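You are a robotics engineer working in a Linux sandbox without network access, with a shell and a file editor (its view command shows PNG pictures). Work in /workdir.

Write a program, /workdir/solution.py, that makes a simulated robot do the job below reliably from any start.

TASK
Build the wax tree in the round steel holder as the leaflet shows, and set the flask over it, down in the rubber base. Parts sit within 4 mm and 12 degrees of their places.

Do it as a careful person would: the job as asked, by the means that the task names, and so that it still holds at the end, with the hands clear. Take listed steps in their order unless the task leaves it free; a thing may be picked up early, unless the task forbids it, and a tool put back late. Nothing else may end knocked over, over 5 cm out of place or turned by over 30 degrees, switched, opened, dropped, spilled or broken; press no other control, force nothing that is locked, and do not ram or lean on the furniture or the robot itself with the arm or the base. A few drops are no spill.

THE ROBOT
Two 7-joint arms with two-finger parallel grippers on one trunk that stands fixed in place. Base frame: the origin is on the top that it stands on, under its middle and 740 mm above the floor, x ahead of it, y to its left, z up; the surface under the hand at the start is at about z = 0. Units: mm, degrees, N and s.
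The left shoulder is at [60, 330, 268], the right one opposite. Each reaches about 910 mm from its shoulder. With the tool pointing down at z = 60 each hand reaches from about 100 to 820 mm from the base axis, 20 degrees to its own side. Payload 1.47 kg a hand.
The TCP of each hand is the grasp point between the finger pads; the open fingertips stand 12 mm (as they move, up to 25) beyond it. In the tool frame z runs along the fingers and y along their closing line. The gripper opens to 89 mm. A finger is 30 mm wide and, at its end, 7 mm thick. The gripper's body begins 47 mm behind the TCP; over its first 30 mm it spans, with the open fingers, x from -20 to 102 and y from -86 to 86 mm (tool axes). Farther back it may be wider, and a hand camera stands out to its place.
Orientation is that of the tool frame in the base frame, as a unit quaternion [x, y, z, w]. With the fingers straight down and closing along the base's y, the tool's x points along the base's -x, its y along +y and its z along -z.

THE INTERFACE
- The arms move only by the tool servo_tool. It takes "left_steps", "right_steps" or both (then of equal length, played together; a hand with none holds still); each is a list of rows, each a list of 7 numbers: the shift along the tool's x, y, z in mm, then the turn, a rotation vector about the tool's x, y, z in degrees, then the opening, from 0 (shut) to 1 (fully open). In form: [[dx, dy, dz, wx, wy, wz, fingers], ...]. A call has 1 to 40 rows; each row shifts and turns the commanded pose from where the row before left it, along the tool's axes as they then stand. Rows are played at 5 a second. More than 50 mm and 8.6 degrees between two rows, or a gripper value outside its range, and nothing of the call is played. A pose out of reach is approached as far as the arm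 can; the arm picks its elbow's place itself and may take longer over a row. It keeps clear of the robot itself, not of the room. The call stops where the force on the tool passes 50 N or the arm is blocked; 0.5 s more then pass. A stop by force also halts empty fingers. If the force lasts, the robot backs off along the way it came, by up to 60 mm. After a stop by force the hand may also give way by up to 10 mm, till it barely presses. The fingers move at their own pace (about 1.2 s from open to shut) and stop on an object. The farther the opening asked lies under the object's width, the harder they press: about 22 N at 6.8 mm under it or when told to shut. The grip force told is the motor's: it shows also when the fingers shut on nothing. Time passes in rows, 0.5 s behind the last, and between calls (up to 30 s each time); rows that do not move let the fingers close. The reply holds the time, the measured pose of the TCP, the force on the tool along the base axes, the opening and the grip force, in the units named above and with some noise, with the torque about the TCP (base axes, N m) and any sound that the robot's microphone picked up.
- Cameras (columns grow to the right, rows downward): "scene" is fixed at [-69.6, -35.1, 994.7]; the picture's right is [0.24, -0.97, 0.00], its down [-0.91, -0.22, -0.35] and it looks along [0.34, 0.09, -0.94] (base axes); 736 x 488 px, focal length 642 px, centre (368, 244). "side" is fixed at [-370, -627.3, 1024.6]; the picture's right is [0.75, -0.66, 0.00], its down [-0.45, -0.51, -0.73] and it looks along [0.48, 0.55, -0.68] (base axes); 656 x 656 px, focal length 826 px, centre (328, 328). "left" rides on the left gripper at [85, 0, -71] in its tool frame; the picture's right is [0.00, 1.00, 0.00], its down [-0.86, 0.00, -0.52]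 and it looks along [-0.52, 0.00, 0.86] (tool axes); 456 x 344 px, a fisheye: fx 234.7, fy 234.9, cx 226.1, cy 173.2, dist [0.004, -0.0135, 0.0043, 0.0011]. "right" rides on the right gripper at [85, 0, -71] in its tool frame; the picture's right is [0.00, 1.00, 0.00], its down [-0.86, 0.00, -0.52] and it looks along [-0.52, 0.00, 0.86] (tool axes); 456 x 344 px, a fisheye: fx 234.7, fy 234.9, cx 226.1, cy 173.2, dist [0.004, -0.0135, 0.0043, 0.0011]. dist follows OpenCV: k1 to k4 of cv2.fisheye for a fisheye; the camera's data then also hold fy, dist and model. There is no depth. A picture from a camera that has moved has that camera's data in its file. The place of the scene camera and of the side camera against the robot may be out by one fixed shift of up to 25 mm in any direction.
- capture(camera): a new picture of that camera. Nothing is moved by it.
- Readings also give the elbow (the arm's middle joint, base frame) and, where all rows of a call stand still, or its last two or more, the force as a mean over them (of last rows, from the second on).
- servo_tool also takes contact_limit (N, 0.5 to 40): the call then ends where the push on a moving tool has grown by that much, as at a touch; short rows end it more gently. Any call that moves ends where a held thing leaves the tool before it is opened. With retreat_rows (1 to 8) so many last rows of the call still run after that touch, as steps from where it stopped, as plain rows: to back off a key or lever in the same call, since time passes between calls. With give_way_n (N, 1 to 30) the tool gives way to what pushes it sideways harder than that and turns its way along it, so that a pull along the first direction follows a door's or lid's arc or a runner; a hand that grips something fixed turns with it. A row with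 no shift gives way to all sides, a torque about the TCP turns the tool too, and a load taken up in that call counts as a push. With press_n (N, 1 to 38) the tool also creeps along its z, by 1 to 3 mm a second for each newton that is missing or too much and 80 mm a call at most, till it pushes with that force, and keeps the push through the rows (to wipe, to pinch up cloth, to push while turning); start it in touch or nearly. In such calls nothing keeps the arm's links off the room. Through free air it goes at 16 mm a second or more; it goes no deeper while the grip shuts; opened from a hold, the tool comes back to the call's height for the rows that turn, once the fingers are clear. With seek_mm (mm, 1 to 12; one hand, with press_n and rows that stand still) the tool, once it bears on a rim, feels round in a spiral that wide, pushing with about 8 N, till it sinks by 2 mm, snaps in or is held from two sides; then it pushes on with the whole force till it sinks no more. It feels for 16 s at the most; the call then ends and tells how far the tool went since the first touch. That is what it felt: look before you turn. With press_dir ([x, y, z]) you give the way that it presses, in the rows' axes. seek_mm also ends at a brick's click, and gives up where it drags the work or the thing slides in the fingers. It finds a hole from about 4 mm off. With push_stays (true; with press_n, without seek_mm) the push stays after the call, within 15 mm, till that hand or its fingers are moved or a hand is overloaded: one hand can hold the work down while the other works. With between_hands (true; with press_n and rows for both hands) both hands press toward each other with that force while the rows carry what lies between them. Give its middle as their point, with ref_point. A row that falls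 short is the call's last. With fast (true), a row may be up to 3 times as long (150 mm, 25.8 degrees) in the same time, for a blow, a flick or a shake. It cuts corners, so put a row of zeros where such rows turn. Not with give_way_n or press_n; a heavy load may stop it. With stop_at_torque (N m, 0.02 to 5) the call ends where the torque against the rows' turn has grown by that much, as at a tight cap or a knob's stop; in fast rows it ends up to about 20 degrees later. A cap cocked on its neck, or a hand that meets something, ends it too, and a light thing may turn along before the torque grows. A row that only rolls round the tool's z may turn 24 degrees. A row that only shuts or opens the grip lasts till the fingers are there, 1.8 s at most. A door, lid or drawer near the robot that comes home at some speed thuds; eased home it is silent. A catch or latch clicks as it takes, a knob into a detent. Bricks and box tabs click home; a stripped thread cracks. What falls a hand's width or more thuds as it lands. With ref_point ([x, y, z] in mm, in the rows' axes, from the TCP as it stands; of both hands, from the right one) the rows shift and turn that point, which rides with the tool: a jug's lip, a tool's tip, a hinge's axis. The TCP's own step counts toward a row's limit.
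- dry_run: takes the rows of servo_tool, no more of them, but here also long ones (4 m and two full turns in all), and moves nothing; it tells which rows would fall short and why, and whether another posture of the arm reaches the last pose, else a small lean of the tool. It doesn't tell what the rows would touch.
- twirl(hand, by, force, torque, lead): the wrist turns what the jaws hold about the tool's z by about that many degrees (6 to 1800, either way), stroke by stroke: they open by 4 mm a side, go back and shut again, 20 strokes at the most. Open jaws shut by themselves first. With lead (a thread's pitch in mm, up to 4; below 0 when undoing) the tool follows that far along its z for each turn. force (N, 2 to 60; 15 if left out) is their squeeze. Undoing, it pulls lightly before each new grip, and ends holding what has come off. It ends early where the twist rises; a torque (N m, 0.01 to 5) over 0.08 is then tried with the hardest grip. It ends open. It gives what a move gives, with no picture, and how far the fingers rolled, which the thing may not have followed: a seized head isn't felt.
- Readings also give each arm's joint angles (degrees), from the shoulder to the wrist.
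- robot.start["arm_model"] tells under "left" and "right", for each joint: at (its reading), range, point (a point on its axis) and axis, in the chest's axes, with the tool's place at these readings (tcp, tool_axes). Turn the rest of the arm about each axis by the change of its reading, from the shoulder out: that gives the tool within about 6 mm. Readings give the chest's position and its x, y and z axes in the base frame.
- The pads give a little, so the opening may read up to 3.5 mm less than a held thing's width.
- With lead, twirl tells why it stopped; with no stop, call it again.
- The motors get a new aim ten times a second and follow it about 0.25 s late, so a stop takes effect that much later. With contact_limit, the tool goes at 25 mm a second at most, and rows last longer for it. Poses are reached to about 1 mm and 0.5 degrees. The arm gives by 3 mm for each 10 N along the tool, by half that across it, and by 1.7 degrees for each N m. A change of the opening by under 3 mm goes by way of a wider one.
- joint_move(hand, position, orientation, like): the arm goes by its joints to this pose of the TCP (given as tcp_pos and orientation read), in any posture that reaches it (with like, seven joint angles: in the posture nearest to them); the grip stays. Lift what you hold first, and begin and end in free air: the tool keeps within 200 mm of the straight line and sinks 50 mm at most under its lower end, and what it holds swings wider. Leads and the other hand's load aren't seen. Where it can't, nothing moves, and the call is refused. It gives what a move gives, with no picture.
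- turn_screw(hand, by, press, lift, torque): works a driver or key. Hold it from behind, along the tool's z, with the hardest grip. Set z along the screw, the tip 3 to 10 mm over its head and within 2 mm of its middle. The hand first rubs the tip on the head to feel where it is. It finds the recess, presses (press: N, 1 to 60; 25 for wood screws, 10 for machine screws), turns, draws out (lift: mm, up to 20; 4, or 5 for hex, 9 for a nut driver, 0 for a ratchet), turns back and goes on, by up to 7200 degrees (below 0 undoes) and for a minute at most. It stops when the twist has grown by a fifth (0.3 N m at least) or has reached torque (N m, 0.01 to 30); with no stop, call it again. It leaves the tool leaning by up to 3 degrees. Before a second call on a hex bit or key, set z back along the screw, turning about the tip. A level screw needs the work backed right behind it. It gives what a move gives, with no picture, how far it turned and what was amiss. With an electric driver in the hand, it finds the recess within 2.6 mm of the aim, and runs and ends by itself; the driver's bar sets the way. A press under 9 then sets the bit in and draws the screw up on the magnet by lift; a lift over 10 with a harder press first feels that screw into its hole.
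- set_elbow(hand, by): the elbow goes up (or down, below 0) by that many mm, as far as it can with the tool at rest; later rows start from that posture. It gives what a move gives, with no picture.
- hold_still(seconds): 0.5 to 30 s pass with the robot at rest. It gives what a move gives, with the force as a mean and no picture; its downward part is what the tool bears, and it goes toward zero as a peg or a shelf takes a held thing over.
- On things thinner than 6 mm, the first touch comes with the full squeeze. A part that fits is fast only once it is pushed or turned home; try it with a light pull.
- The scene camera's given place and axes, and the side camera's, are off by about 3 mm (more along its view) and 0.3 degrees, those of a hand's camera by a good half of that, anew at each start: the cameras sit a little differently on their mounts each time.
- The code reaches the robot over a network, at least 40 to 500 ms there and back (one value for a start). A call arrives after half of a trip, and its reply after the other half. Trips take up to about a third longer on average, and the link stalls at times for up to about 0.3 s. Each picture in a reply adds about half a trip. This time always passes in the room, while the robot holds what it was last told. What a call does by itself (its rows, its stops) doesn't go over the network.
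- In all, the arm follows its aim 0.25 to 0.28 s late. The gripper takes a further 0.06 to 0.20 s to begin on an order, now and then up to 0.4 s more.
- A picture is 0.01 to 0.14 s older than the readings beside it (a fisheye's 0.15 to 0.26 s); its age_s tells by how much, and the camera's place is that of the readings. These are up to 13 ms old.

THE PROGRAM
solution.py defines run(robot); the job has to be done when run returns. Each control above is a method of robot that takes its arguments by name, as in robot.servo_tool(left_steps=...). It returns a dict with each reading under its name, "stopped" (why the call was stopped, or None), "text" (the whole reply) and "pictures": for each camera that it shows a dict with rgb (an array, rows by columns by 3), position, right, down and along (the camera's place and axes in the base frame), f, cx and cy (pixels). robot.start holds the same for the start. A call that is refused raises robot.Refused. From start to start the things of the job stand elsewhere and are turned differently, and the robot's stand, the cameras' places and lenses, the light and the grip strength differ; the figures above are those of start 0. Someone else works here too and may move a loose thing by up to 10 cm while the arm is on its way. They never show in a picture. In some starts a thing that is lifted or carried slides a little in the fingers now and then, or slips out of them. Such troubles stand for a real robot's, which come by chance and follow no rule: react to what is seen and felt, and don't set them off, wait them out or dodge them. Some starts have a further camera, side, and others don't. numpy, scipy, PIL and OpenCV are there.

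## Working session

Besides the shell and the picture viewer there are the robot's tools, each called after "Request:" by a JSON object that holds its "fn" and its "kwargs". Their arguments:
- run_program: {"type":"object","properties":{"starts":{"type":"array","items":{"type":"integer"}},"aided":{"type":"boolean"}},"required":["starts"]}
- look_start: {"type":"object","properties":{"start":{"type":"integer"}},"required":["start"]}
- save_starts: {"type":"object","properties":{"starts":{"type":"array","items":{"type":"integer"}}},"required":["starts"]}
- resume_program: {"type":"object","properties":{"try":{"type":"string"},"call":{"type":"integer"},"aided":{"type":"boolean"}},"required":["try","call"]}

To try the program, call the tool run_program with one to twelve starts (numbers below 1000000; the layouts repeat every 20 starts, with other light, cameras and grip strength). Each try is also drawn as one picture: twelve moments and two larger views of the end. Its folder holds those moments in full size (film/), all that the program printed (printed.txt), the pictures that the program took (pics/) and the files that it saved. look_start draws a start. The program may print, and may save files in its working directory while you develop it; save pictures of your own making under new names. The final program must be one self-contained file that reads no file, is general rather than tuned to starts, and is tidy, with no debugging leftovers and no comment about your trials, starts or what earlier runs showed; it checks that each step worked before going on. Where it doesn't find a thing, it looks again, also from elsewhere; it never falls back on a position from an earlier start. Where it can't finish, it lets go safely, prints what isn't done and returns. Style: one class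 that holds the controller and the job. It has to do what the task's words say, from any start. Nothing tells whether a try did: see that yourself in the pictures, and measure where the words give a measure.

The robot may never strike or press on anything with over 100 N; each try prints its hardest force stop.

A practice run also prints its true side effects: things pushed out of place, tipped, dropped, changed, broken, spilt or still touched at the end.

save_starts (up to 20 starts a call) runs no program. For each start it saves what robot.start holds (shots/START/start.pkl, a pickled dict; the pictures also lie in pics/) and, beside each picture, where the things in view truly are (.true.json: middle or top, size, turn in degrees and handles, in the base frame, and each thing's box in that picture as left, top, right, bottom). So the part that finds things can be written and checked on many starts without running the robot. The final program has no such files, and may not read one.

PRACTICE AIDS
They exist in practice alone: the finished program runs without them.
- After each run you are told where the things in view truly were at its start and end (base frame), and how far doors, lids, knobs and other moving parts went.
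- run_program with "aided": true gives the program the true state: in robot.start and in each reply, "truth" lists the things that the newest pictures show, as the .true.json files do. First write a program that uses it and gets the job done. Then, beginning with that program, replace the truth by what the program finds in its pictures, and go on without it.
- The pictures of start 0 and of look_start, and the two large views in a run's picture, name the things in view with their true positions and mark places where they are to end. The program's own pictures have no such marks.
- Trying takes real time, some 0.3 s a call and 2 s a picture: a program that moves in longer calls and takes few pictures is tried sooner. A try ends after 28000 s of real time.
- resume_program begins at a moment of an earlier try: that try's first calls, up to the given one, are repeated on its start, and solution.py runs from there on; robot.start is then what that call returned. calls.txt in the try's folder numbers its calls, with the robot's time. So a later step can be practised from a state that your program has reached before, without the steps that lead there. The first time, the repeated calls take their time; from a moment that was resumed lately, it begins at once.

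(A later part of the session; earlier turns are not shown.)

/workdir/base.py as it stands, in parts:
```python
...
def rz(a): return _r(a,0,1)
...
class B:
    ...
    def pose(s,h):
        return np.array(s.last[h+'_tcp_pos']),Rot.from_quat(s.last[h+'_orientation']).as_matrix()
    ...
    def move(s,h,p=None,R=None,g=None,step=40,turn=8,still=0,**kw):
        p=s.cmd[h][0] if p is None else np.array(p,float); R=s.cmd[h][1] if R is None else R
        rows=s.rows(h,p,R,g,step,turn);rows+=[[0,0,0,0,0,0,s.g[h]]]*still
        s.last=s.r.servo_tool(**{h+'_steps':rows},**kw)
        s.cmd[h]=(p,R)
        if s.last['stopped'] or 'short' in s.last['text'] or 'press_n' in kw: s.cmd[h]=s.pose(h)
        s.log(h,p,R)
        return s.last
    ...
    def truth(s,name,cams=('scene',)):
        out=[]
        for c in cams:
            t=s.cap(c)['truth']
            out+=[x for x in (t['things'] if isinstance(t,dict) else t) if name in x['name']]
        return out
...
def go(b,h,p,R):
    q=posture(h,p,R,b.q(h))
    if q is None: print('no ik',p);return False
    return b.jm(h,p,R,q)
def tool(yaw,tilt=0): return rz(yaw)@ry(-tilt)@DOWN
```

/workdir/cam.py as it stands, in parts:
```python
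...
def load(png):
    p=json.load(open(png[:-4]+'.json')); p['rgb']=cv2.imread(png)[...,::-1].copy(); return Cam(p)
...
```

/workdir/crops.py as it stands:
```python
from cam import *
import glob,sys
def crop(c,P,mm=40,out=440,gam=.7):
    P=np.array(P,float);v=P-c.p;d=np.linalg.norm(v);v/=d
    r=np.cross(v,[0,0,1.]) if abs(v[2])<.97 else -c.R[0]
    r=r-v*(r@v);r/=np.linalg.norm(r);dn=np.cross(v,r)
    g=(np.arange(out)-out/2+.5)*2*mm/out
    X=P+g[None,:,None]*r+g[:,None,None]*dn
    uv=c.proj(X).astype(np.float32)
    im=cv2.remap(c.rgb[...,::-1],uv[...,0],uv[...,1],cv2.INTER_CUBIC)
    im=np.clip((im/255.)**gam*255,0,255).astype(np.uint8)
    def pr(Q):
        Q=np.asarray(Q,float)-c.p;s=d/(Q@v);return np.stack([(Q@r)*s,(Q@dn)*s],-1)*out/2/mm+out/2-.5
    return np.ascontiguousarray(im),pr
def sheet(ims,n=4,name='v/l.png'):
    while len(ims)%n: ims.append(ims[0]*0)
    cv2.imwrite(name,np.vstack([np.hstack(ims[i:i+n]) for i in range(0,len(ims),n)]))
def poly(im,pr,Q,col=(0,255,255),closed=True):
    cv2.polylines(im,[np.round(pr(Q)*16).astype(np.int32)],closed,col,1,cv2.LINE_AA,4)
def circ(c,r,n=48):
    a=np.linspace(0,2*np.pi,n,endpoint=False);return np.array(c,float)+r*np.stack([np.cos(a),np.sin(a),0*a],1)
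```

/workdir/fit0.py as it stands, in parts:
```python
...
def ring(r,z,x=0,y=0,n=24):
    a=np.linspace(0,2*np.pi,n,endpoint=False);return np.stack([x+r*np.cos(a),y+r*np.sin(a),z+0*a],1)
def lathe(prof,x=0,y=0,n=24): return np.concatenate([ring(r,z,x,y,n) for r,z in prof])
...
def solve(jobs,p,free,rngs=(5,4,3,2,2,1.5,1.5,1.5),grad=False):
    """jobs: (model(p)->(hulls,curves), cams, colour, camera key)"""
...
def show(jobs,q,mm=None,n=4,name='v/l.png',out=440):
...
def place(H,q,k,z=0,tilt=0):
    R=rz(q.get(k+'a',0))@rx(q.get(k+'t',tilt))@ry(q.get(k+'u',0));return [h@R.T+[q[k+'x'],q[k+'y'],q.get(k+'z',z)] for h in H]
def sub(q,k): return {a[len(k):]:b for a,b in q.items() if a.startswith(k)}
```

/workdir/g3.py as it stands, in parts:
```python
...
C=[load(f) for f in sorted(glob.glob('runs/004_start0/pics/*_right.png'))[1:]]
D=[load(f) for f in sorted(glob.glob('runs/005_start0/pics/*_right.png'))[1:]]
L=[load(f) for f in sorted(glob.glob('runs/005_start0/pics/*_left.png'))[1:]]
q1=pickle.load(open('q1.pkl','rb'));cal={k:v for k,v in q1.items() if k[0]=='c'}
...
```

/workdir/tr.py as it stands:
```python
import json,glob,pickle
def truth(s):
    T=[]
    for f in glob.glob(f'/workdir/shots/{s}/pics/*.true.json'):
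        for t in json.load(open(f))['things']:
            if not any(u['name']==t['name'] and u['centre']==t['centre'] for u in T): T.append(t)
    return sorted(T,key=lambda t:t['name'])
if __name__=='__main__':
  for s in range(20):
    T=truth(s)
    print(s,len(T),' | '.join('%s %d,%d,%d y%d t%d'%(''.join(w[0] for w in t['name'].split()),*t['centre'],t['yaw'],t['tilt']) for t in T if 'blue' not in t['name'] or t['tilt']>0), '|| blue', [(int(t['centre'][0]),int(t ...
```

View /workdir/start0/pics/000_scene.png

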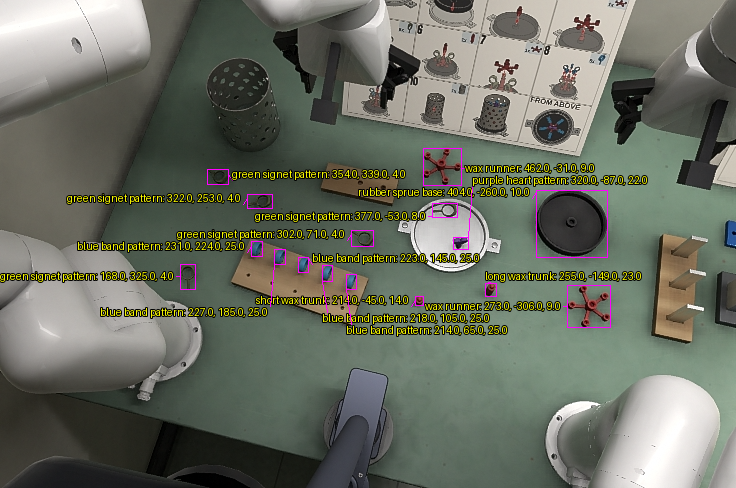

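View /workdir/start0/pics/000_side.png

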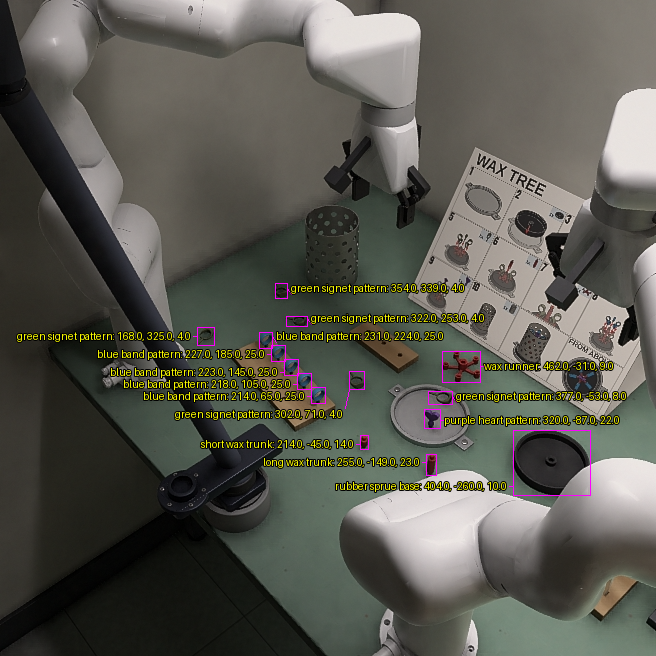

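```bash
cd /workdir; cat > g4.py <<'E'
from fit0 import *
import pickle
D=[load(f) for f in sorted(glob.glob('runs/005_start0/pics/*_right.png'))[1:]]
L=[load(f) for f in sorted(glob.glob('runs/005_start0/pics/*_left.png'))[1:]]
q1=pickle.load(open('q1.pkl','rb'));cal={k:v for k,v in q1.items() if k[0]=='c'}
p=dict(cal,fx=457,fy=300)
p.update({'F.'+k:v for k,v in dict(r=49,z=132).items()})
def M(f,k):
    def m(q):
        H,Cv=f(sub(q,k.upper()+'.'));return place(H,q,k),place(Cv,q,k)
    return m
flask=lambda p:([lathe([(p['r'],0),(p['r'],p['z'])],n=64)],[ring(p['r'],p['z'],n=64)])
jobs=[(M(flask,'f'),D[17:20],None,'c'),(M(flask,'f'),L[:3],None,'d')]
p=solve(jobs,p,{a:5 for a in p if a[0].lower()=='f'},rngs=(10,8,6,6,5,4,3,2,2,1.5,1.5))
show(jobs,p,n=3,out=520)
E
python g4.py; python tr.py | cut -c1-420; cat shots/0/pics/000_scene.true.json | head -60
```

```text
median |r| [1.08, 0.6, 0.45, 1.04, 0.23, 1.75]
fx=459.54(0.02), fy=309.39(0.02), F.r=48.58(0.02), F.z=128.53(0.05)
0 16 gsp 168,325,4 y110 t85 | gsp 354,339,4 y-20 t85 | gsp 322,253,4 y27 t85 | gsp 377,-53,8 y16 t85 | gsp 302,71,4 y-19 t85 | lwt 255,-149,23 y-2 t0 | php 320,-87,22 y112 t0 | rsb 404,-260,10 y-164 t0 | swt 214,-45,14 y-148 t0 | wr 462,-31,9 y81 t0 | wr 273,-306,9 y119 t0 || blue [(231, 224, -6), (214, 65, -6)]
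1 16 gsp 368,243,4 y104 t85 | gsp 473,197,4 y-148 t85 | gsp 157,126,4 y162 t85 | gsp 447,74,4 y40 t85 | gsp 398,-142,4 y-26 t85 | lwt 356,-78,27 y-89 t0 | php 461,-136,18 y121 t0 | rsb 326,-284,10 y-69 t0 | swt 239,10,14 y-5 t0 | wr 144,-160,9 y-134 t0 | wr 156,-23,9 y-105 t0 || blue [(290, 218, -8), (266, 60, -8)]
2 16 gsp 510,253,4 y-135 t85 | gsp 413,233,4 y17 t85 | gsp 452,105,4 y2 t85 | gsp 273,-227,4 y159 t85 | gsp 444,-164,4 y-174 t85 | lwt 240,-166,23 y-91 t0 | php 168,-66,18 y1 t0 | rsb 411,-266,10 y-86 t0 | swt 152,272,14 y86 t0 | wr 171,-199,9 y148 t0 | wr 205,-339,9 y-1 t0 || blue [(172, 206, 32), (258, 71, 32)]
3 16 gsp 139,256,4 y-23 t85 | gsp 375,281,4 y124 t85 | gsp 200,173,4 y-26 t85 | gsp 241,-246,4 y140 t85 | gsp 179,-52,4 y11 t85 | lwt 216,40,23 y145 t0 | php 442,-30,18 y-155 t0 | rsb 397,-285,10 y-28 t0 | swt 126,141,14 y-7 t0 | wr 235,-338,9 y-148 t0 | wr 461,-147,9 y99 t0 || blue [(302, 215, 3), (309, 55, 3)]
4 16 gsp 214,244,4 y80 t85 | gsp 222,339,4 y65 t85 | gsp 332,213,4 y81 t85 | gsp 89,-104,4 y40 t85 | gsp 204,-117,12 y112 t97 | lwt 401,-149,23 y104 t0 | php 362,19,18 y-155 t0 | rsb 320,-282,10 y118 t0 | swt 365,64,14 y-97 t0 | wr 334,-104,9 y-72 t0 | wr 180,-255,9 y-50 t0 || blue [(181, 134, -18), (130, -18, -18)]
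5 16 gsp 328,239,4 y-34 t85 | gsp 73,14,4 y174 t85 | gsp 394,-100,4 y-108 t85 | gsp 236,-41,8 y-31 t85 | gsp 304,-59,11 y89 t105 | lwt 87,-184,23 y-125 t0 | php 356,-150,18 y131 t0 | rsb 313,-269,10 y144 t0 | swt 6,199,14 y180 t0 | wr 87,-91,9 y-90 t0 | wr 171,-192,9 y41 t0 || blue [(218, 227, -2), (214, 67, -2)]
6 16 gsp 177,21,4 y-26 t85 | gsp 288,37,13 y148 t94 | gsp 96,12,4 y53 t85 | gsp 268,-202,4 y-160 t85 | gsp 78,-90,4 y-118 t85 | lwt 278,-24,27 y75 t0 | php 379,37,18 y32 t0 | rsb 399,-216,10 y-28 t0 | swt 425,210,14 y179 t0 | wr 198,-272,9 y-162 t0 | wr 408,-35,9 y165 t0 || blue [(255, 268, -1), (253, 108, -1)]
7 16 gsp 176,201,4 y-38 t85 | gsp 477,210,4 y-138 t85 | gsp 494,88,4 y-139 t85 | gsp 311,-6,8 y95 t85 | gsp 427,273,4 y-101 t85 | lwt 492,-24,23 y175 t0 | php 352,-6,22 y28 t0 | rsb 446,-255,10 y-86 t0 | swt 244,-247,14 y122 t0 | wr 143,70,9 y-87 t0 | wr 128,-32,9 y-130 t0 || blue [(309, 252, -6), (293, 92, -6)]
8 16 gsp 103,204,4 y-153 t85 | gsp 183,-124,4 y145 t85 | gsp 291,377,4 y-109 t85 | gsp 448,-16,4 y92 t85 | gsp 444,299,4 y-96 t85 | lwt 300,-83,23 y-165 t0 | php 396,-73,18 y-126 t0 | rsb 324,-208,10 y78 t0 | swt 195,435,14 y64 t0 | wr 128,114,9 y6 t0 | wr 218,48,9 y-13 t0 || blue [(302, 315, 0), (302, 155, 0)]
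9 16 gsp 321,23,8 y-52 t85 | gsp 225,-120,4 y151 t85 | gsp 450,235,4 y119 t85 | gsp 451,186,4 y-3 t85 | gsp 332,340,4 y-107 t85 | lwt 501,155,23 y-176 t0 | php 457,-47,18 y86 t0 | rsb 419,-220,10 y112 t0 | swt 284,-132,14 y-29 t0 | wr 160,31,9 y34 t0 | wr 263,-197,9 y107 t0 || blue [(316, 264, 2), (321, 104, 2)]
10 16 gsp 456,206,4 y-15 t85 | gsp 259,388,4 y-134 t85 | gsp 425,-76,4 y143 t85 | gsp 318,-5,8 y-134 t85 | gsp 248,83,4 y-92 t85 | lwt 180,306,23 y-52 t0 | php 157,234,18 y79 t0 | rsb 366,-172,10 y-94 t0 | swt 445,311,14 y4 t0 | wr 150,-11,9 y133 t0 | wr 112,-149,9 y53 t0 || blue [(314, 319, 1), (318, 159, 1)]
11 16 gsp 291,108,4 y-168 t85 | gsp 97,-35,4 y58 t85 | gsp 94,52,4 y-83 t85 | gsp 281,-45,8 y-171 t85 | gsp 136,-159,4 y110 t85 | lwt 316,264,23 y92 t0 | php 53,232,18 y153 t0 | rsb 349,-175,10 y-90 t0 | swt 289,12,18 y-175 t0 | wr 49,-218,9 y175 t0 | wr 404,-56,9 y33 t0 || blue [(252, 265, 0), (252, 105, 0)]
12 16 gsp 432,319,4 y81 t85 | gsp 371,89,11 y138 t105 | gsp 465,193,4 y73 t85 | gsp 120,16,4 y174 t85 | gsp 416,-110,4 y-130 t85 | lwt 446,7,23 y140 t0 | php 363,321,18 y-107 t0 | rsb 438,-201,10 y-84 t0 | swt 472,149,14 y174 t0 | wr 264,-112,9 y174 t0 | wr 135,-187,9 y-57 t0 || blue [(302, 254, -37), (206, 126, -37)]
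13 16 gsp 193,53,4 y142 t85 | gsp 291,24,8 y63 t85 | gsp 227,-115,4 y-20 t85 | gsp 340,30,8 y40 t88 | gsp 171,-146,4 y-70 t85 | lwt 78,241,23 y56 t0 | php 442,102,18 y133 t0 | rsb 368,-240,10 y-69 t0 | swt 401,207,14 y-92 t0 | wr 118,20,9 y117 t0 | wr 229,-224,9 y19 t0 || blue [(246, 299, 0), (245, 139, 0)]
14 16 gsp 210,43,4 y4 t85 | gsp 251,7,4 y133 t85 | gsp 172,-175,4 y21 t85 | gsp 459,43,4 y60 t85 | gsp 502,-104,4 y-109 t85 | lwt 448,183,23 y-72 t0 | php 172,92,18 y25 t0 | rsb 492,-322,10 y8 t0 | swt 127,-74,14 y-51 t0 | wr 442,-164,9 y82 t0 | wr 262,-254,9 y-170 t0 || blue [(299, 265, 8), (322, 107, 8)]
15 16 gsp 421,230,4 y160 t85 | gsp 426,179,4 y-24 t85 | gsp 134,-95,4 y116 t85 | gsp 343,-136,4 y134 t85 | gsp 424,-37,4 y-91 t85 | lwt 331,261,23 y136 t0 | php 255,334,18 y28 t0 | rsb 362,-267,10 y59 t0 | swt 261,-171,14 y-90 t0 | wr 195,-220,9 y172 t0 | wr 128,6,9 y-7 t0 || blue [(193, 261, 10), (222, 104, 10)]
16 16 gsp 293,15,6 y-162 t93 | gsp 296,359,4 y-130 t85 | gsp 174,276,4 y158 t85 | gsp 154,195,4 y-134 t85 | gsp 478,242,4 y45 t85 | lwt 259,292,23 y118 t0 | php 408,85,18 y71 t0 | rsb 382,-247,10 y-75 t0 | swt 179,-31,14 y-105 t0 | wr 242,-243,9 y142 t0 | wr 103,-158,9 y85 t0 || blue [(252, 215, 0), (252, 55, 0)]
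17 16 gsp 481,155,4 y-55 t85 | gsp 189,104,4 y-16 t85 | gsp 166,304,4 y26 t85 | gsp 312,-17,13 y-5 t98 | gsp 200,-176,4 y-136 t85 | lwt 249,6,23 y-71 t0 | php 290,329,18 y-155 t0 | rsb 495,-221,10 y83 t0 | swt 172,170,14 y97 t0 | wr 288,-231,9 y-70 t0 | wr 180,-34,9 y157 t0 || blue [(312, 231, 2), (318, 71, 2)]
18 16 gsp 398,4,4 y99 t85 | gsp 107,87,13 y-97 t113 | gsp 462,-49,4 y107 t85 | gsp 294,-46,11 y30 t95 | gsp 300,77,4 y-151 t85 | lwt 250,-99,23 y-141 t0 | php 282,326,18 y-95 t0 | rsb 438,-216,10 y-167 t0 | swt 559,229,14 y-166 t0 | wr 307,-275,9 y-3 t0 | wr 217,-166,9 y62 t0 || blue [(193, 164, -12), (159, 7, -12)]
19 16 gsp 80,72,4 y-146 t85 | gsp 108,243,4 y-177 t85 | gsp 309,38,9 y-81 t68 | gsp 323,-75,4 y-81 t85 | gsp 231,366,4 y-143 t85 | lwt 250,68,27 y-166 t0 | php 381,65,18 y-88 t0 | rsb 261,-179,10 y-81 t0 | swt 92,-101,14 y-112 t0 | wr 377,126,9 y-178 t0 | wr 170,-53,9 y65 t0 || blue [(225, 328, -2), (219, 168, -2)]
{"time_s": 0.0, "things": [{"name": "rubber sprue base", "centre": [404.0, -260.0, 10.0], "size": [112.0, 112.0, 19.0], "yaw": -164.0, "tilt": 0, "foot_top_z": [0.0, 19.0], "box": [536, 190, 607, 257]}, {"name": "short wax trunk", "centre": [214.0, -45.0, 14.0], "size": [12.0, 12.0, 27.0], "yaw": -148.0, "tilt": 0, "foot_top_z": [0.0, 27.0], "box": [415, 296, 423, 305]}, {"name": "wax runner", "centre": [462.0, -31.0, 9.0], "size": [65.0, 63.0, 18.0], "yaw": 81.0, "tilt": 0, "foot_top_z": [0.0, 18.0], "box": [423, 148, 461, 185]}, {"name": "green signet pattern", "centre": [168.0, 325.0, 4.0], "size": [23.0, 11.0, 40.0], "yaw": 110.0, "tilt": 85, "foot_top_z": [-4.0, 11.0], "box": [180, 264, 195, 289]}, {"name": "green signet pattern", "centre": [354.0, 339.0, 4.0], "size": [23.0, 11.0, 40.0], "yaw": -20.0, "tilt": 85, "foot_top_z": [-4.0, 11.0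], "box": [207, 169, 228, 184]}, {"name": "green signet pattern", "centre": [322.0, 253.0, 4.0], "size": [23.0, 11.0, 40.0], "yaw": 27.0, "tilt": 85, "foot_top_z": [-4.0, 11.0], "box": [247, 194, 272, 208]}, {"name": "green signet pattern", "centre": [377.0, -53.0, 8.0], "size": [23.0, 11.0, 40.0], "yaw": 16.0, "tilt": 85, "foot_top_z": [0.0, 15.0], "box": [432, 203, 457, 217]}, {"name": "green signet pattern", "centre": [302.0, 71.0, 4.0], "size": [23.0, 11.0, 40.0], "yaw": -19.0, "tilt": 85, "foot_top_z": [-4.0, 11.0], "box": [351, 230, 373, 246]}, {"name": "long wax trunk", "centre": [255.0, -149.0, 23.0], "size": [12.0, 12.0, 45.0], "yaw": -2.0, "tilt": 0, "foot_top_z": [0.0, 45.0], "box": [485, 283, 496, 296]}, {"name": "wax runner", "centre": [273.0, -306.0, 9.0], "size": [65.0, 63.0, 18.0], "yaw": 119.0, "tilt": 0, "foot_top_z": [0.0, 18.0], "box": [567, 285, 610, 327]}, {"name": "blue band pattern", "centre": [231.0, 224.0, 25.0], "size": [23.0, 9.0, 38.0], "yaw": -6.0, "tilt": 0, "foot_top_z": [6.0, 45.0], "box": [251, 241, 262, 256]}, {"name": "blue band pattern", "centre": [227.0, 185.0, 25.0], "size": [23.0, 9.0, 38.0], "yaw": -6.0, "tilt": 0, "foot_top_z": [6.0, 45.0], "box": [274, 249, 285, 264]}, {"name": "blue band pattern", "centre": [223.0, 145.0, 25.0], "size": [23.0, 9.0, 38.0], "yaw": -6.0, "tilt": 0, "foot_top_z": [6.0, 45.0], "box": [298, 257, 308, 272]}, {"name": "blue band pattern", "centre": [218.0, 105.0, 25.0], "size": [23.0, 9.0, 38.0], "yaw": -6.0, "tilt": 0, "foot_top_z": [6.0, 45.0], "box": [322, 265, 332, 281]}, {"name": "blue band pattern", "centre": [214.0, 65.0, 25.0], "size": [23.0, 9.0, 38.0], "yaw": -6.0, "tilt": 0, "foot_top_z": [6.0, 45.0], "box": [346, 274, 356, 289]}, {"name": "purple heart pattern", "centre": [320.0, -87.0, 22.0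], "size": [24.0, 10.0, 36.0], "yaw": 112.0, "tilt": 0, "foot_top_z": [4.0, 40.0], "box": [453, 237, 468, 249]}]}
```

View /workdir/v/l.png

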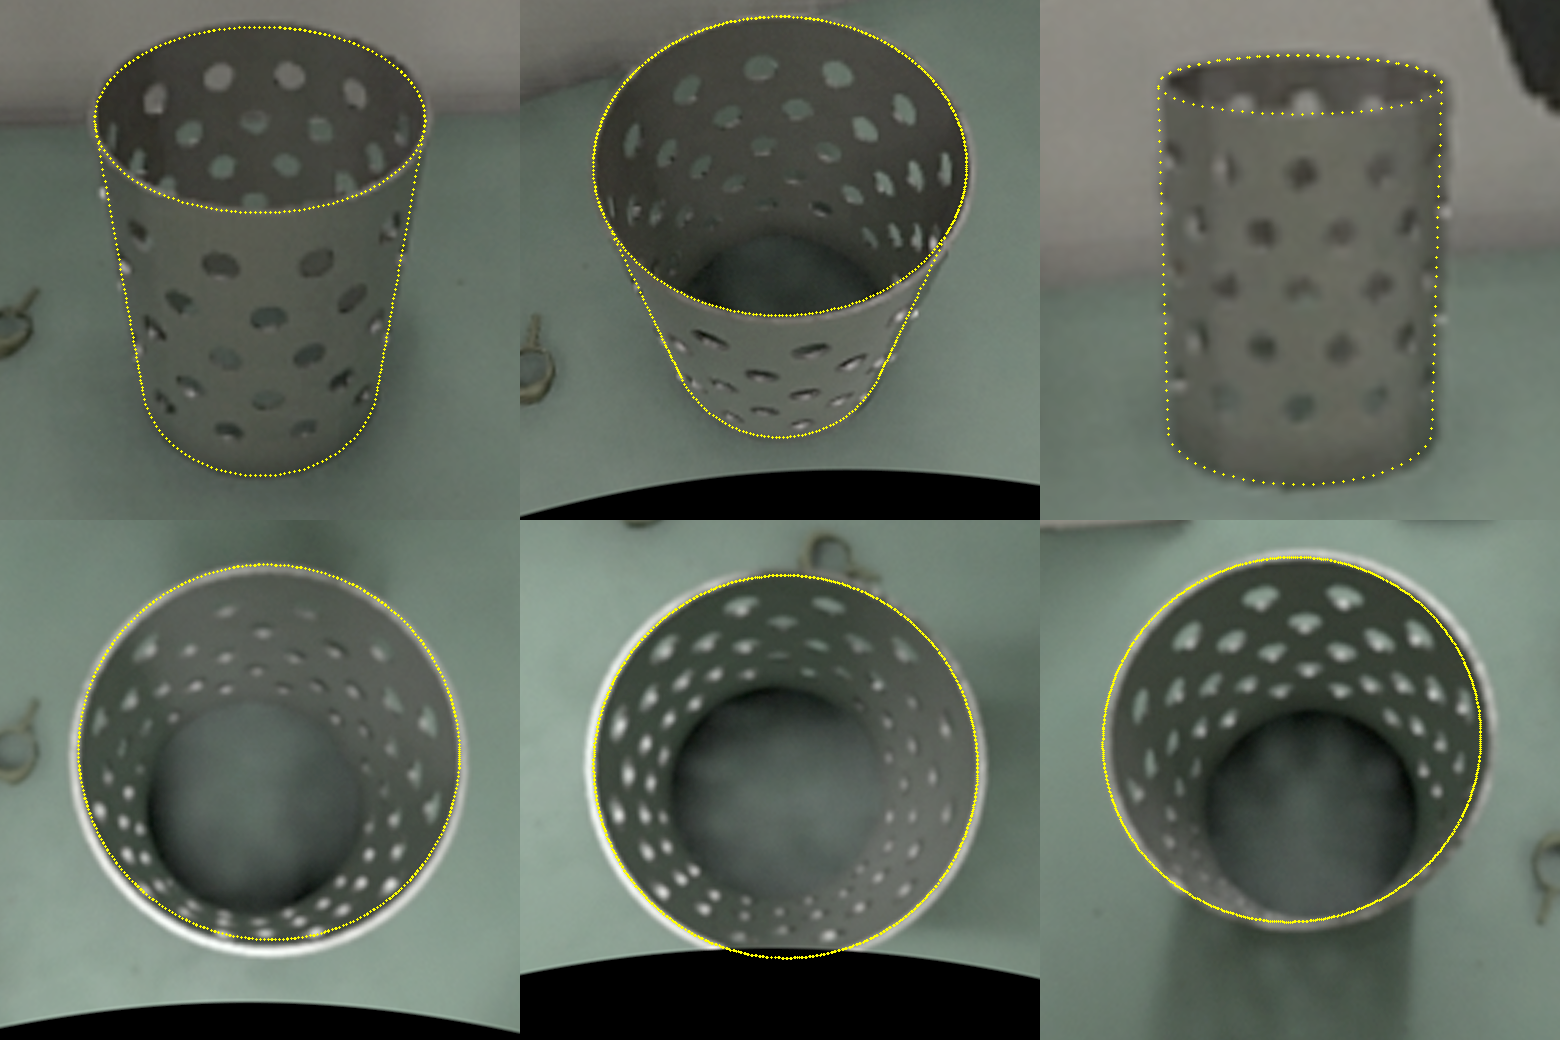

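```bash
cd /workdir; python -c "
import pickle
for f in ('q1','q2','q3'):
    q=pickle.load(open(f+'.pkl','rb'));print(f,{k:round(float(v),2) for k,v in q.items() if '.' not in k})
"; cat g1.py g2.py; ls runs/005_start0; tail -5 runs/005_start0/calls.txt; tail -5 runs/005_start0/printed.txt
python - <<'E'
import cv2,numpy as np
ims=[cv2.resize(cv2.imread(f'/workdir/shots/{s}/pics/000_scene.png'),(490,325)) for s in range(20)]
cv2.imwrite('/workdir/v/all.png',np.vstack([np.hstack(ims[i:i+4]) for i in range(0,20,4)]))
E
```

```text
q1 {'rx': 270.34, 'ry': -307.86, 'ra': 244.39, 'lx': 254.74, 'ly': -148.49, 'sx': 213.77, 'sy': -44.66, 'r2x': 459.3, 'r2y': -30.6, 'r2a': 171.0, 'c0': 0.2, 'c1': -1.81, 'c2': -2.14, 'c3': 0.3, 'c4': 0.11, 'c5': -0.17}
q2 {'c0': 0.2, 'c1': -1.81, 'c2': -2.14, 'c3': 0.3, 'c4': 0.11, 'c5': -0.17, 'gx': 308.24, 'gy': 90.17, 'gz': 1.83, 'ga': -19.09, 'gt': 84.75, 'bx': 213.93, 'by': 65.2, 'bz': 6.3, 'ba': -6.31, 'hx': 319.9, 'hy': -87.08, 'hz': 4.0, 'ha': 111.46}
q3 {'c0': 0.2, 'c1': -1.81, 'c2': -2.14, 'c3': 0.3, 'c4': 0.11, 'c5': -0.17, 'bx': 403.54, 'by': -259.94, 'hx': 336.94, 'hy': -69.72, 'ha': -0.12, 'sx': 392.18, 'sy': 95.05, 'sa': -0.09, 'rx': 202.84, 'ry': 146.97, 'ra': -6.42, 'fx': 451.13, 'fy': 305.85}
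from fit0 import *
C=[load(f) for f in sorted(glob.glob('runs/004_start0/pics/*_right.png'))[1:]]
D=[load(f) for f in sorted(glob.glob('runs/005_start0/pics/*_right.png'))[1:]]
RED=(150,35,38);PUR=(85,45,115);OLI=(72,75,45);BLU=(45,115,160)
p=dict(rx=274.4,ry=-308.4,ra=29+180,lx=255,ly=-149,sx=214,sy=-45,r2x=459.3,r2y=-30.6,r2a=171)
p.update({'R.'+k:v for k,v in dict(hr=7.3,hz=18,sr=5,sz=10,R=29,ar=2.3,az=2.5).items()})
p.update({'T.'+k:v for k,v in dict(pr=3.4,ch=.8,r=6,z0=7,z1=7,L=45,S=27).items()})
p.update({f'c{i}':0 for i in range(6)})
jobs=[(lambda q:(place(runner(sub(q,'R.')),q,'r'),[]),C[4:8],RED,'c'),(lambda q:(place(trunk(sub(q,'T.'),q['T.L']),q,'l'),[]),C[8:12],RED,'c'),(lambda q:(place(trunk(sub(q,'T.'),q['T.S']),q,'s'),[]),C[12:16],RED,'c')]
best=None
for a in (209,245):
    p['ra']=a;p["rx"]=270.5;p["ry"]=-307.4
    q=solve(jobs[:1],p,dict(rx=5,ry=5,ra=20),rngs=(8,8,6,5,4,3,2))
    best=q
p=best
free={k:(.3 if k in('c3','c4','c5') else 2) for k in p if not k.startswith('r2')}
for g in (False,True): q=solve(jobs,p,free,grad=g)
show(jobs,q)
import pickle;pickle.dump(q,open('q1.pkl','wb'))
from fit0 import *
import pickle
C=[load(f) for f in sorted(glob.glob('runs/004_start0/pics/*_right.png'))[1:]]
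D=[load(f) for f in sorted(glob.glob('runs/005_start0/pics/*_right.png'))[1:]]
RED=(150,35,38);PUR=(85,45,115);OLI=(72,75,45);BLU=(45,115,160)
q1=pickle.load(open('q1.pkl','rb'));cal={k:v for k,v in q1.items() if k[0]=='c'}
p=dict(cal,gx=302+20*np.sin(np.radians(19)),gy=71+20*np.cos(np.radians(19)),gz=1.8,ga=-19,gt=85,bx=214,by=65,bz=6.3,ba=-6,hx=320,hy=-87,hz=4,ha=112)
p.update({'G.'+k:v for k,v in dict(sr=1.7,ch=.7,cz=26,ri=9,o0=13.7,o15=14,o30=14.2,o45=12.8,o60=12,o90=11.3,o180=11,w0=5.5,w30=5.3,w60=4,w90=2.8,w135=2,w180=1.8,c=.5,c2=1).items()})
p.update({'B.'+k:v for k,v in dict(sr=1.7,ch=.7,cz=27,ri=9.2,ro=11.4,w=4.4,c=.8).items()})
p.update({'H.'+k:v for k,v in dict(cr=5,cr2=3,z0=7.5,z1=9,z2=15,lr=6.5,lx=5.5,lz=29.5,bx=2,bz=16,w=3.2).items()})
jobs=[(lambda q:(place(signet(sub(q,'G.')),q,'g'),[]),C[20:24],OLI,'c'),(lambda q:(place(blue(sub(q,'B.')),q,'b'),[]),C[24:28]+D[9:10],BLU,'c'),(lambda q:(place(heart(sub(q,'H.')),q,'h'),[]),C[16:20]+D[1:3],PUR,'c')]
for j,k in zip(jobs,'gbh'):
    p=solve([j],p,{a:3 for a in p if a[0]==k and a[1] in 'xya'})
    p=solve([j],p,{a:(2 if a[0]==k else .5) for a in p if a[0].lower()==k and a not in('hz','bz')},grad=True)
show(jobs,p,n=5,out=370)
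pickle.dump(p,open('q2.pkl','wb'))
calls.txt
film
film.png
pics
printed.txt
solution.py
63 111.8 s capture
64 114.6 s joint_move
65 114.9 s capture
66 115.3 s capture
67 115.7 s capture
view [450, 303, 140] -90 0 20
view [302, 71, 4] -90 0 5
view [302, 71, 4] 180 0 25
view [302, 71, 4] -90 20 35
view [302, 71, 4] -20 0 20
```

View /workdir/v/all.png

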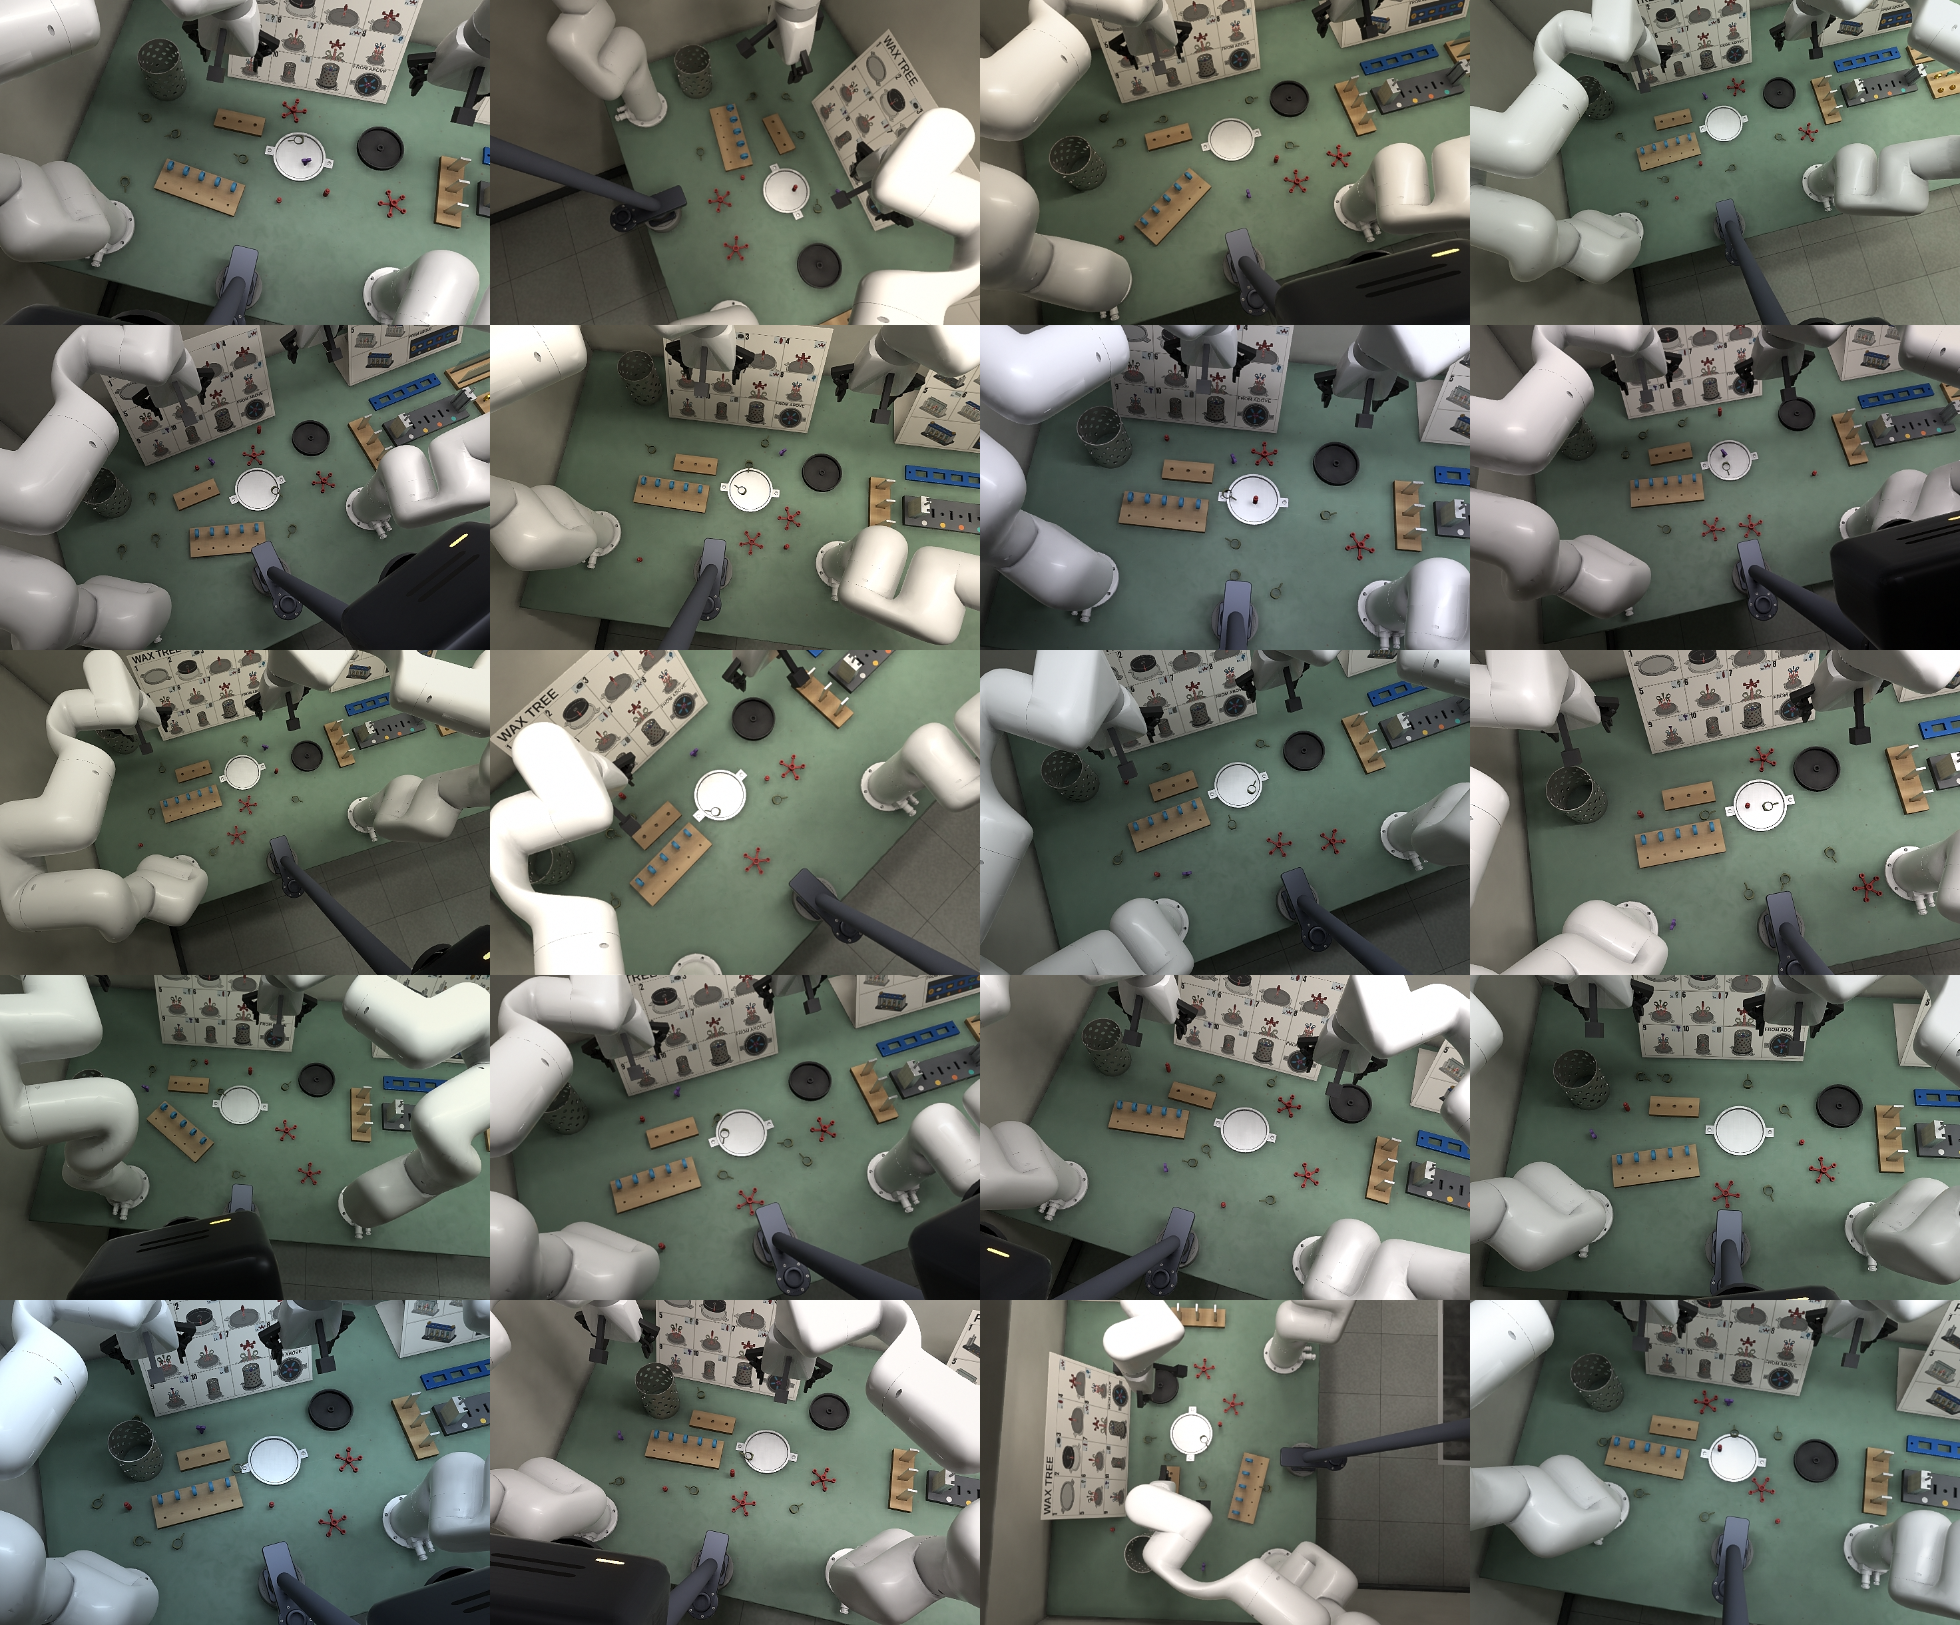

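```bash
cd /workdir; ls runs/005_start0/pics | tail -16; tail -16 runs/005_start0/calls.txt; python - <<'E'
from crops import *
from base import *
fs=sorted(glob.glob('runs/005_start0/pics/*_right.png'))[-4:]
ims=[]
for f,(yaw,g) in zip(fs,((-20,89),(-90,89),(-90,10),(180,10))):
    c=load(f);R=tool(yaw);p=np.array([330,110,200.])
    im,pr=crop(c,p+[0,0,45],110,760,.5)
    for z in range(-120,31,10):
        if yaw==-90: poly(im,pr,p+np.array([[15,-90,z],[15,90,z]])*[-1,1,1]@R.T,(0,200,255) if z==0 else (90,90,0),False) if z%50==0 else None
    ims.append(im)
sheet(ims,2)
E
```

```text
067_left.json
067_left.png
070_left.json
070_left.png
073_right.json
073_right.png
076_right.json
076_right.png
078_right.json
078_right.png
081_right.json
081_right.png
082_side.json
082_side.png
083_scene.json
083_scene.png
52 88.5 s capture
53 90.7 s joint_move
54 91.0 s capture
55 96.8 s joint_move
56 97.1 s capture
57 98.7 s joint_move
58 100.5 s joint_move
59 100.8 s capture
60 107.5 s joint_move
61 107.9 s capture
62 111.4 s servo_tool
63 111.8 s capture
64 114.6 s joint_move
65 114.9 s capture
66 115.3 s capture
67 115.7 s capture
```

View /workdir/v/l.png

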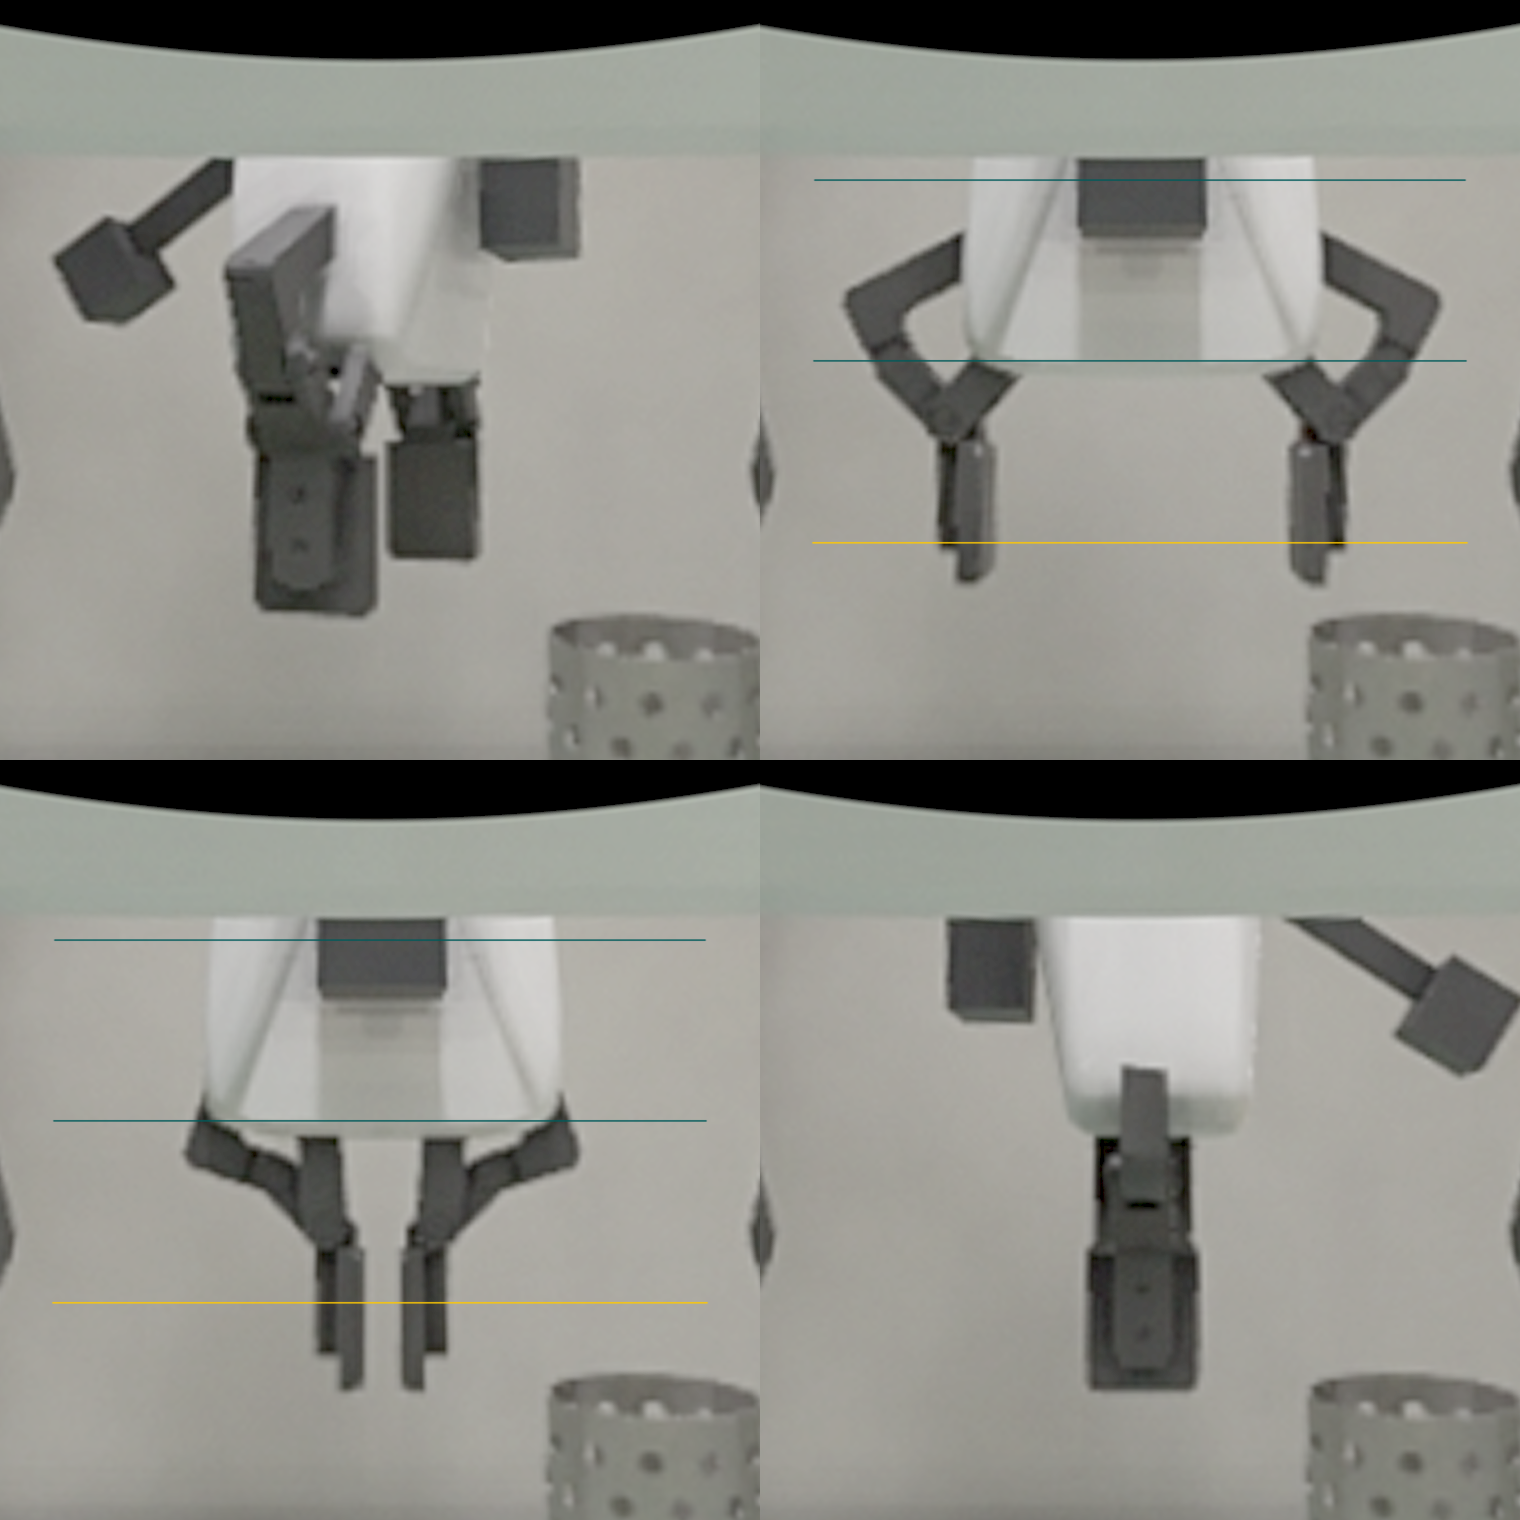

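```bash
cd /workdir; cat > ex.py <<'E'
def tip(w): return np.interp(w,[0,8,22,44.6,66.6,89],[24.8,25.4,25.3,23.6,19.7,12.2])
def run(robot):
    b=B(robot);h='right'
    go(b,'left',[300,300,380],tool(-90))
    def fine(p,R=None,**kw):
        p=np.array(p,float);b.move(h,p,R,step=12,**kw)
        e=p-b.pose(h)[0]
        if np.linalg.norm(e)>.4 and not b.last['stopped']: b.move(h,b.cmd[h][0]+e)
    def tr(name):
        print('   ',[(t['name'][:12],t['centre'],t['yaw'],t['tilt']) for t in b.truth(name,(h,))])
    def pick(c,R,w,depth,gap=6,u=0,up=70):
        p=np.array(c,float)-R@[u,0,tip(w)-depth]
        go(b,h,p+[0,0,up],R);b.move(h,g=(w+2*gap)/89,still=5)
        fine(p+[0,0,depth+6]);b.move(h,b.cmd[h][0]-[0,0,depth+6],step=4,contact_limit=5)
        b.move(h,g=0,still=2);p=b.pose(h)[0]
        b.move(h,b.cmd[h][0]+[0,0,up],step=20);return p
    def put(p,R,w,steps=0,start=12,gap=5,push=0,up=60,name=''):
        p=np.array(p,float);go(b,h,p+[0,0,up],R);fine(p+[0,0,start]);tr(name)
        if steps:
            for k in range(steps):
                b.move(h,b.cmd[h][0]-[0,0,1.5],still=2)
                if b.last[h+'_wrist_force'][2]>push: break
        else: b.move(h,b.cmd[h][0]-[0,0,start+2],step=2,contact_limit=2)
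        b.move(h,g=(w+2*gap)/89,still=2);b.move(h,b.cmd[h][0]+[0,0,up],step=20);tr(name)
    H=np.array([336.94,-69.72,0])
    print('HEART');R=tool(111.46);p=pick([319.9,-87.08,34],R,5.8,8)
    put(p+[10,-110,-4],R,5.8,name='heart')
    print('SIGNET');s=rz(16)@[0,1,0];C=np.array([378.9,-59.7,7.9]);x=rz(16)@[1,0,0]
    R=tool(106,45);c=C-10.6*x
    # corner 3 mm under the contact
    u=15-3.2*.707;p=pick(c,R,2.1,3.2*.707,gap=3,u=u);tr('signet')
    put(p+[-120,-160,-4],R,2.1,gap=3,name='signet')
    print('BASE');R=tool(90);p=pick([403.54,-259.94,13],R,16,3.5);d=p-[403.54,-259.94,0]
    put(H+d+[0,0,4],R,16,steps=14,push=8,name='base')
    print('TRUNK');p=pick([213.77,-44.66,13.5],R,12,4.5);d=p-[213.77,-44.66,0]
    put(H+d+[0,0,19.6-7.8],R,12,steps=16,push=25,name='short')
    print('RUNNER');R=tool(244.39-144);p=pick([270.34,-307.86,14.8],R,15,3);d=p-[270.34,-307.86,0]
    put(H+d+[0,0,31],tool(108),15,steps=16,push=25,name='runner')
E
cat base.py ex.py > solution.py
```

```text
(no output)
```

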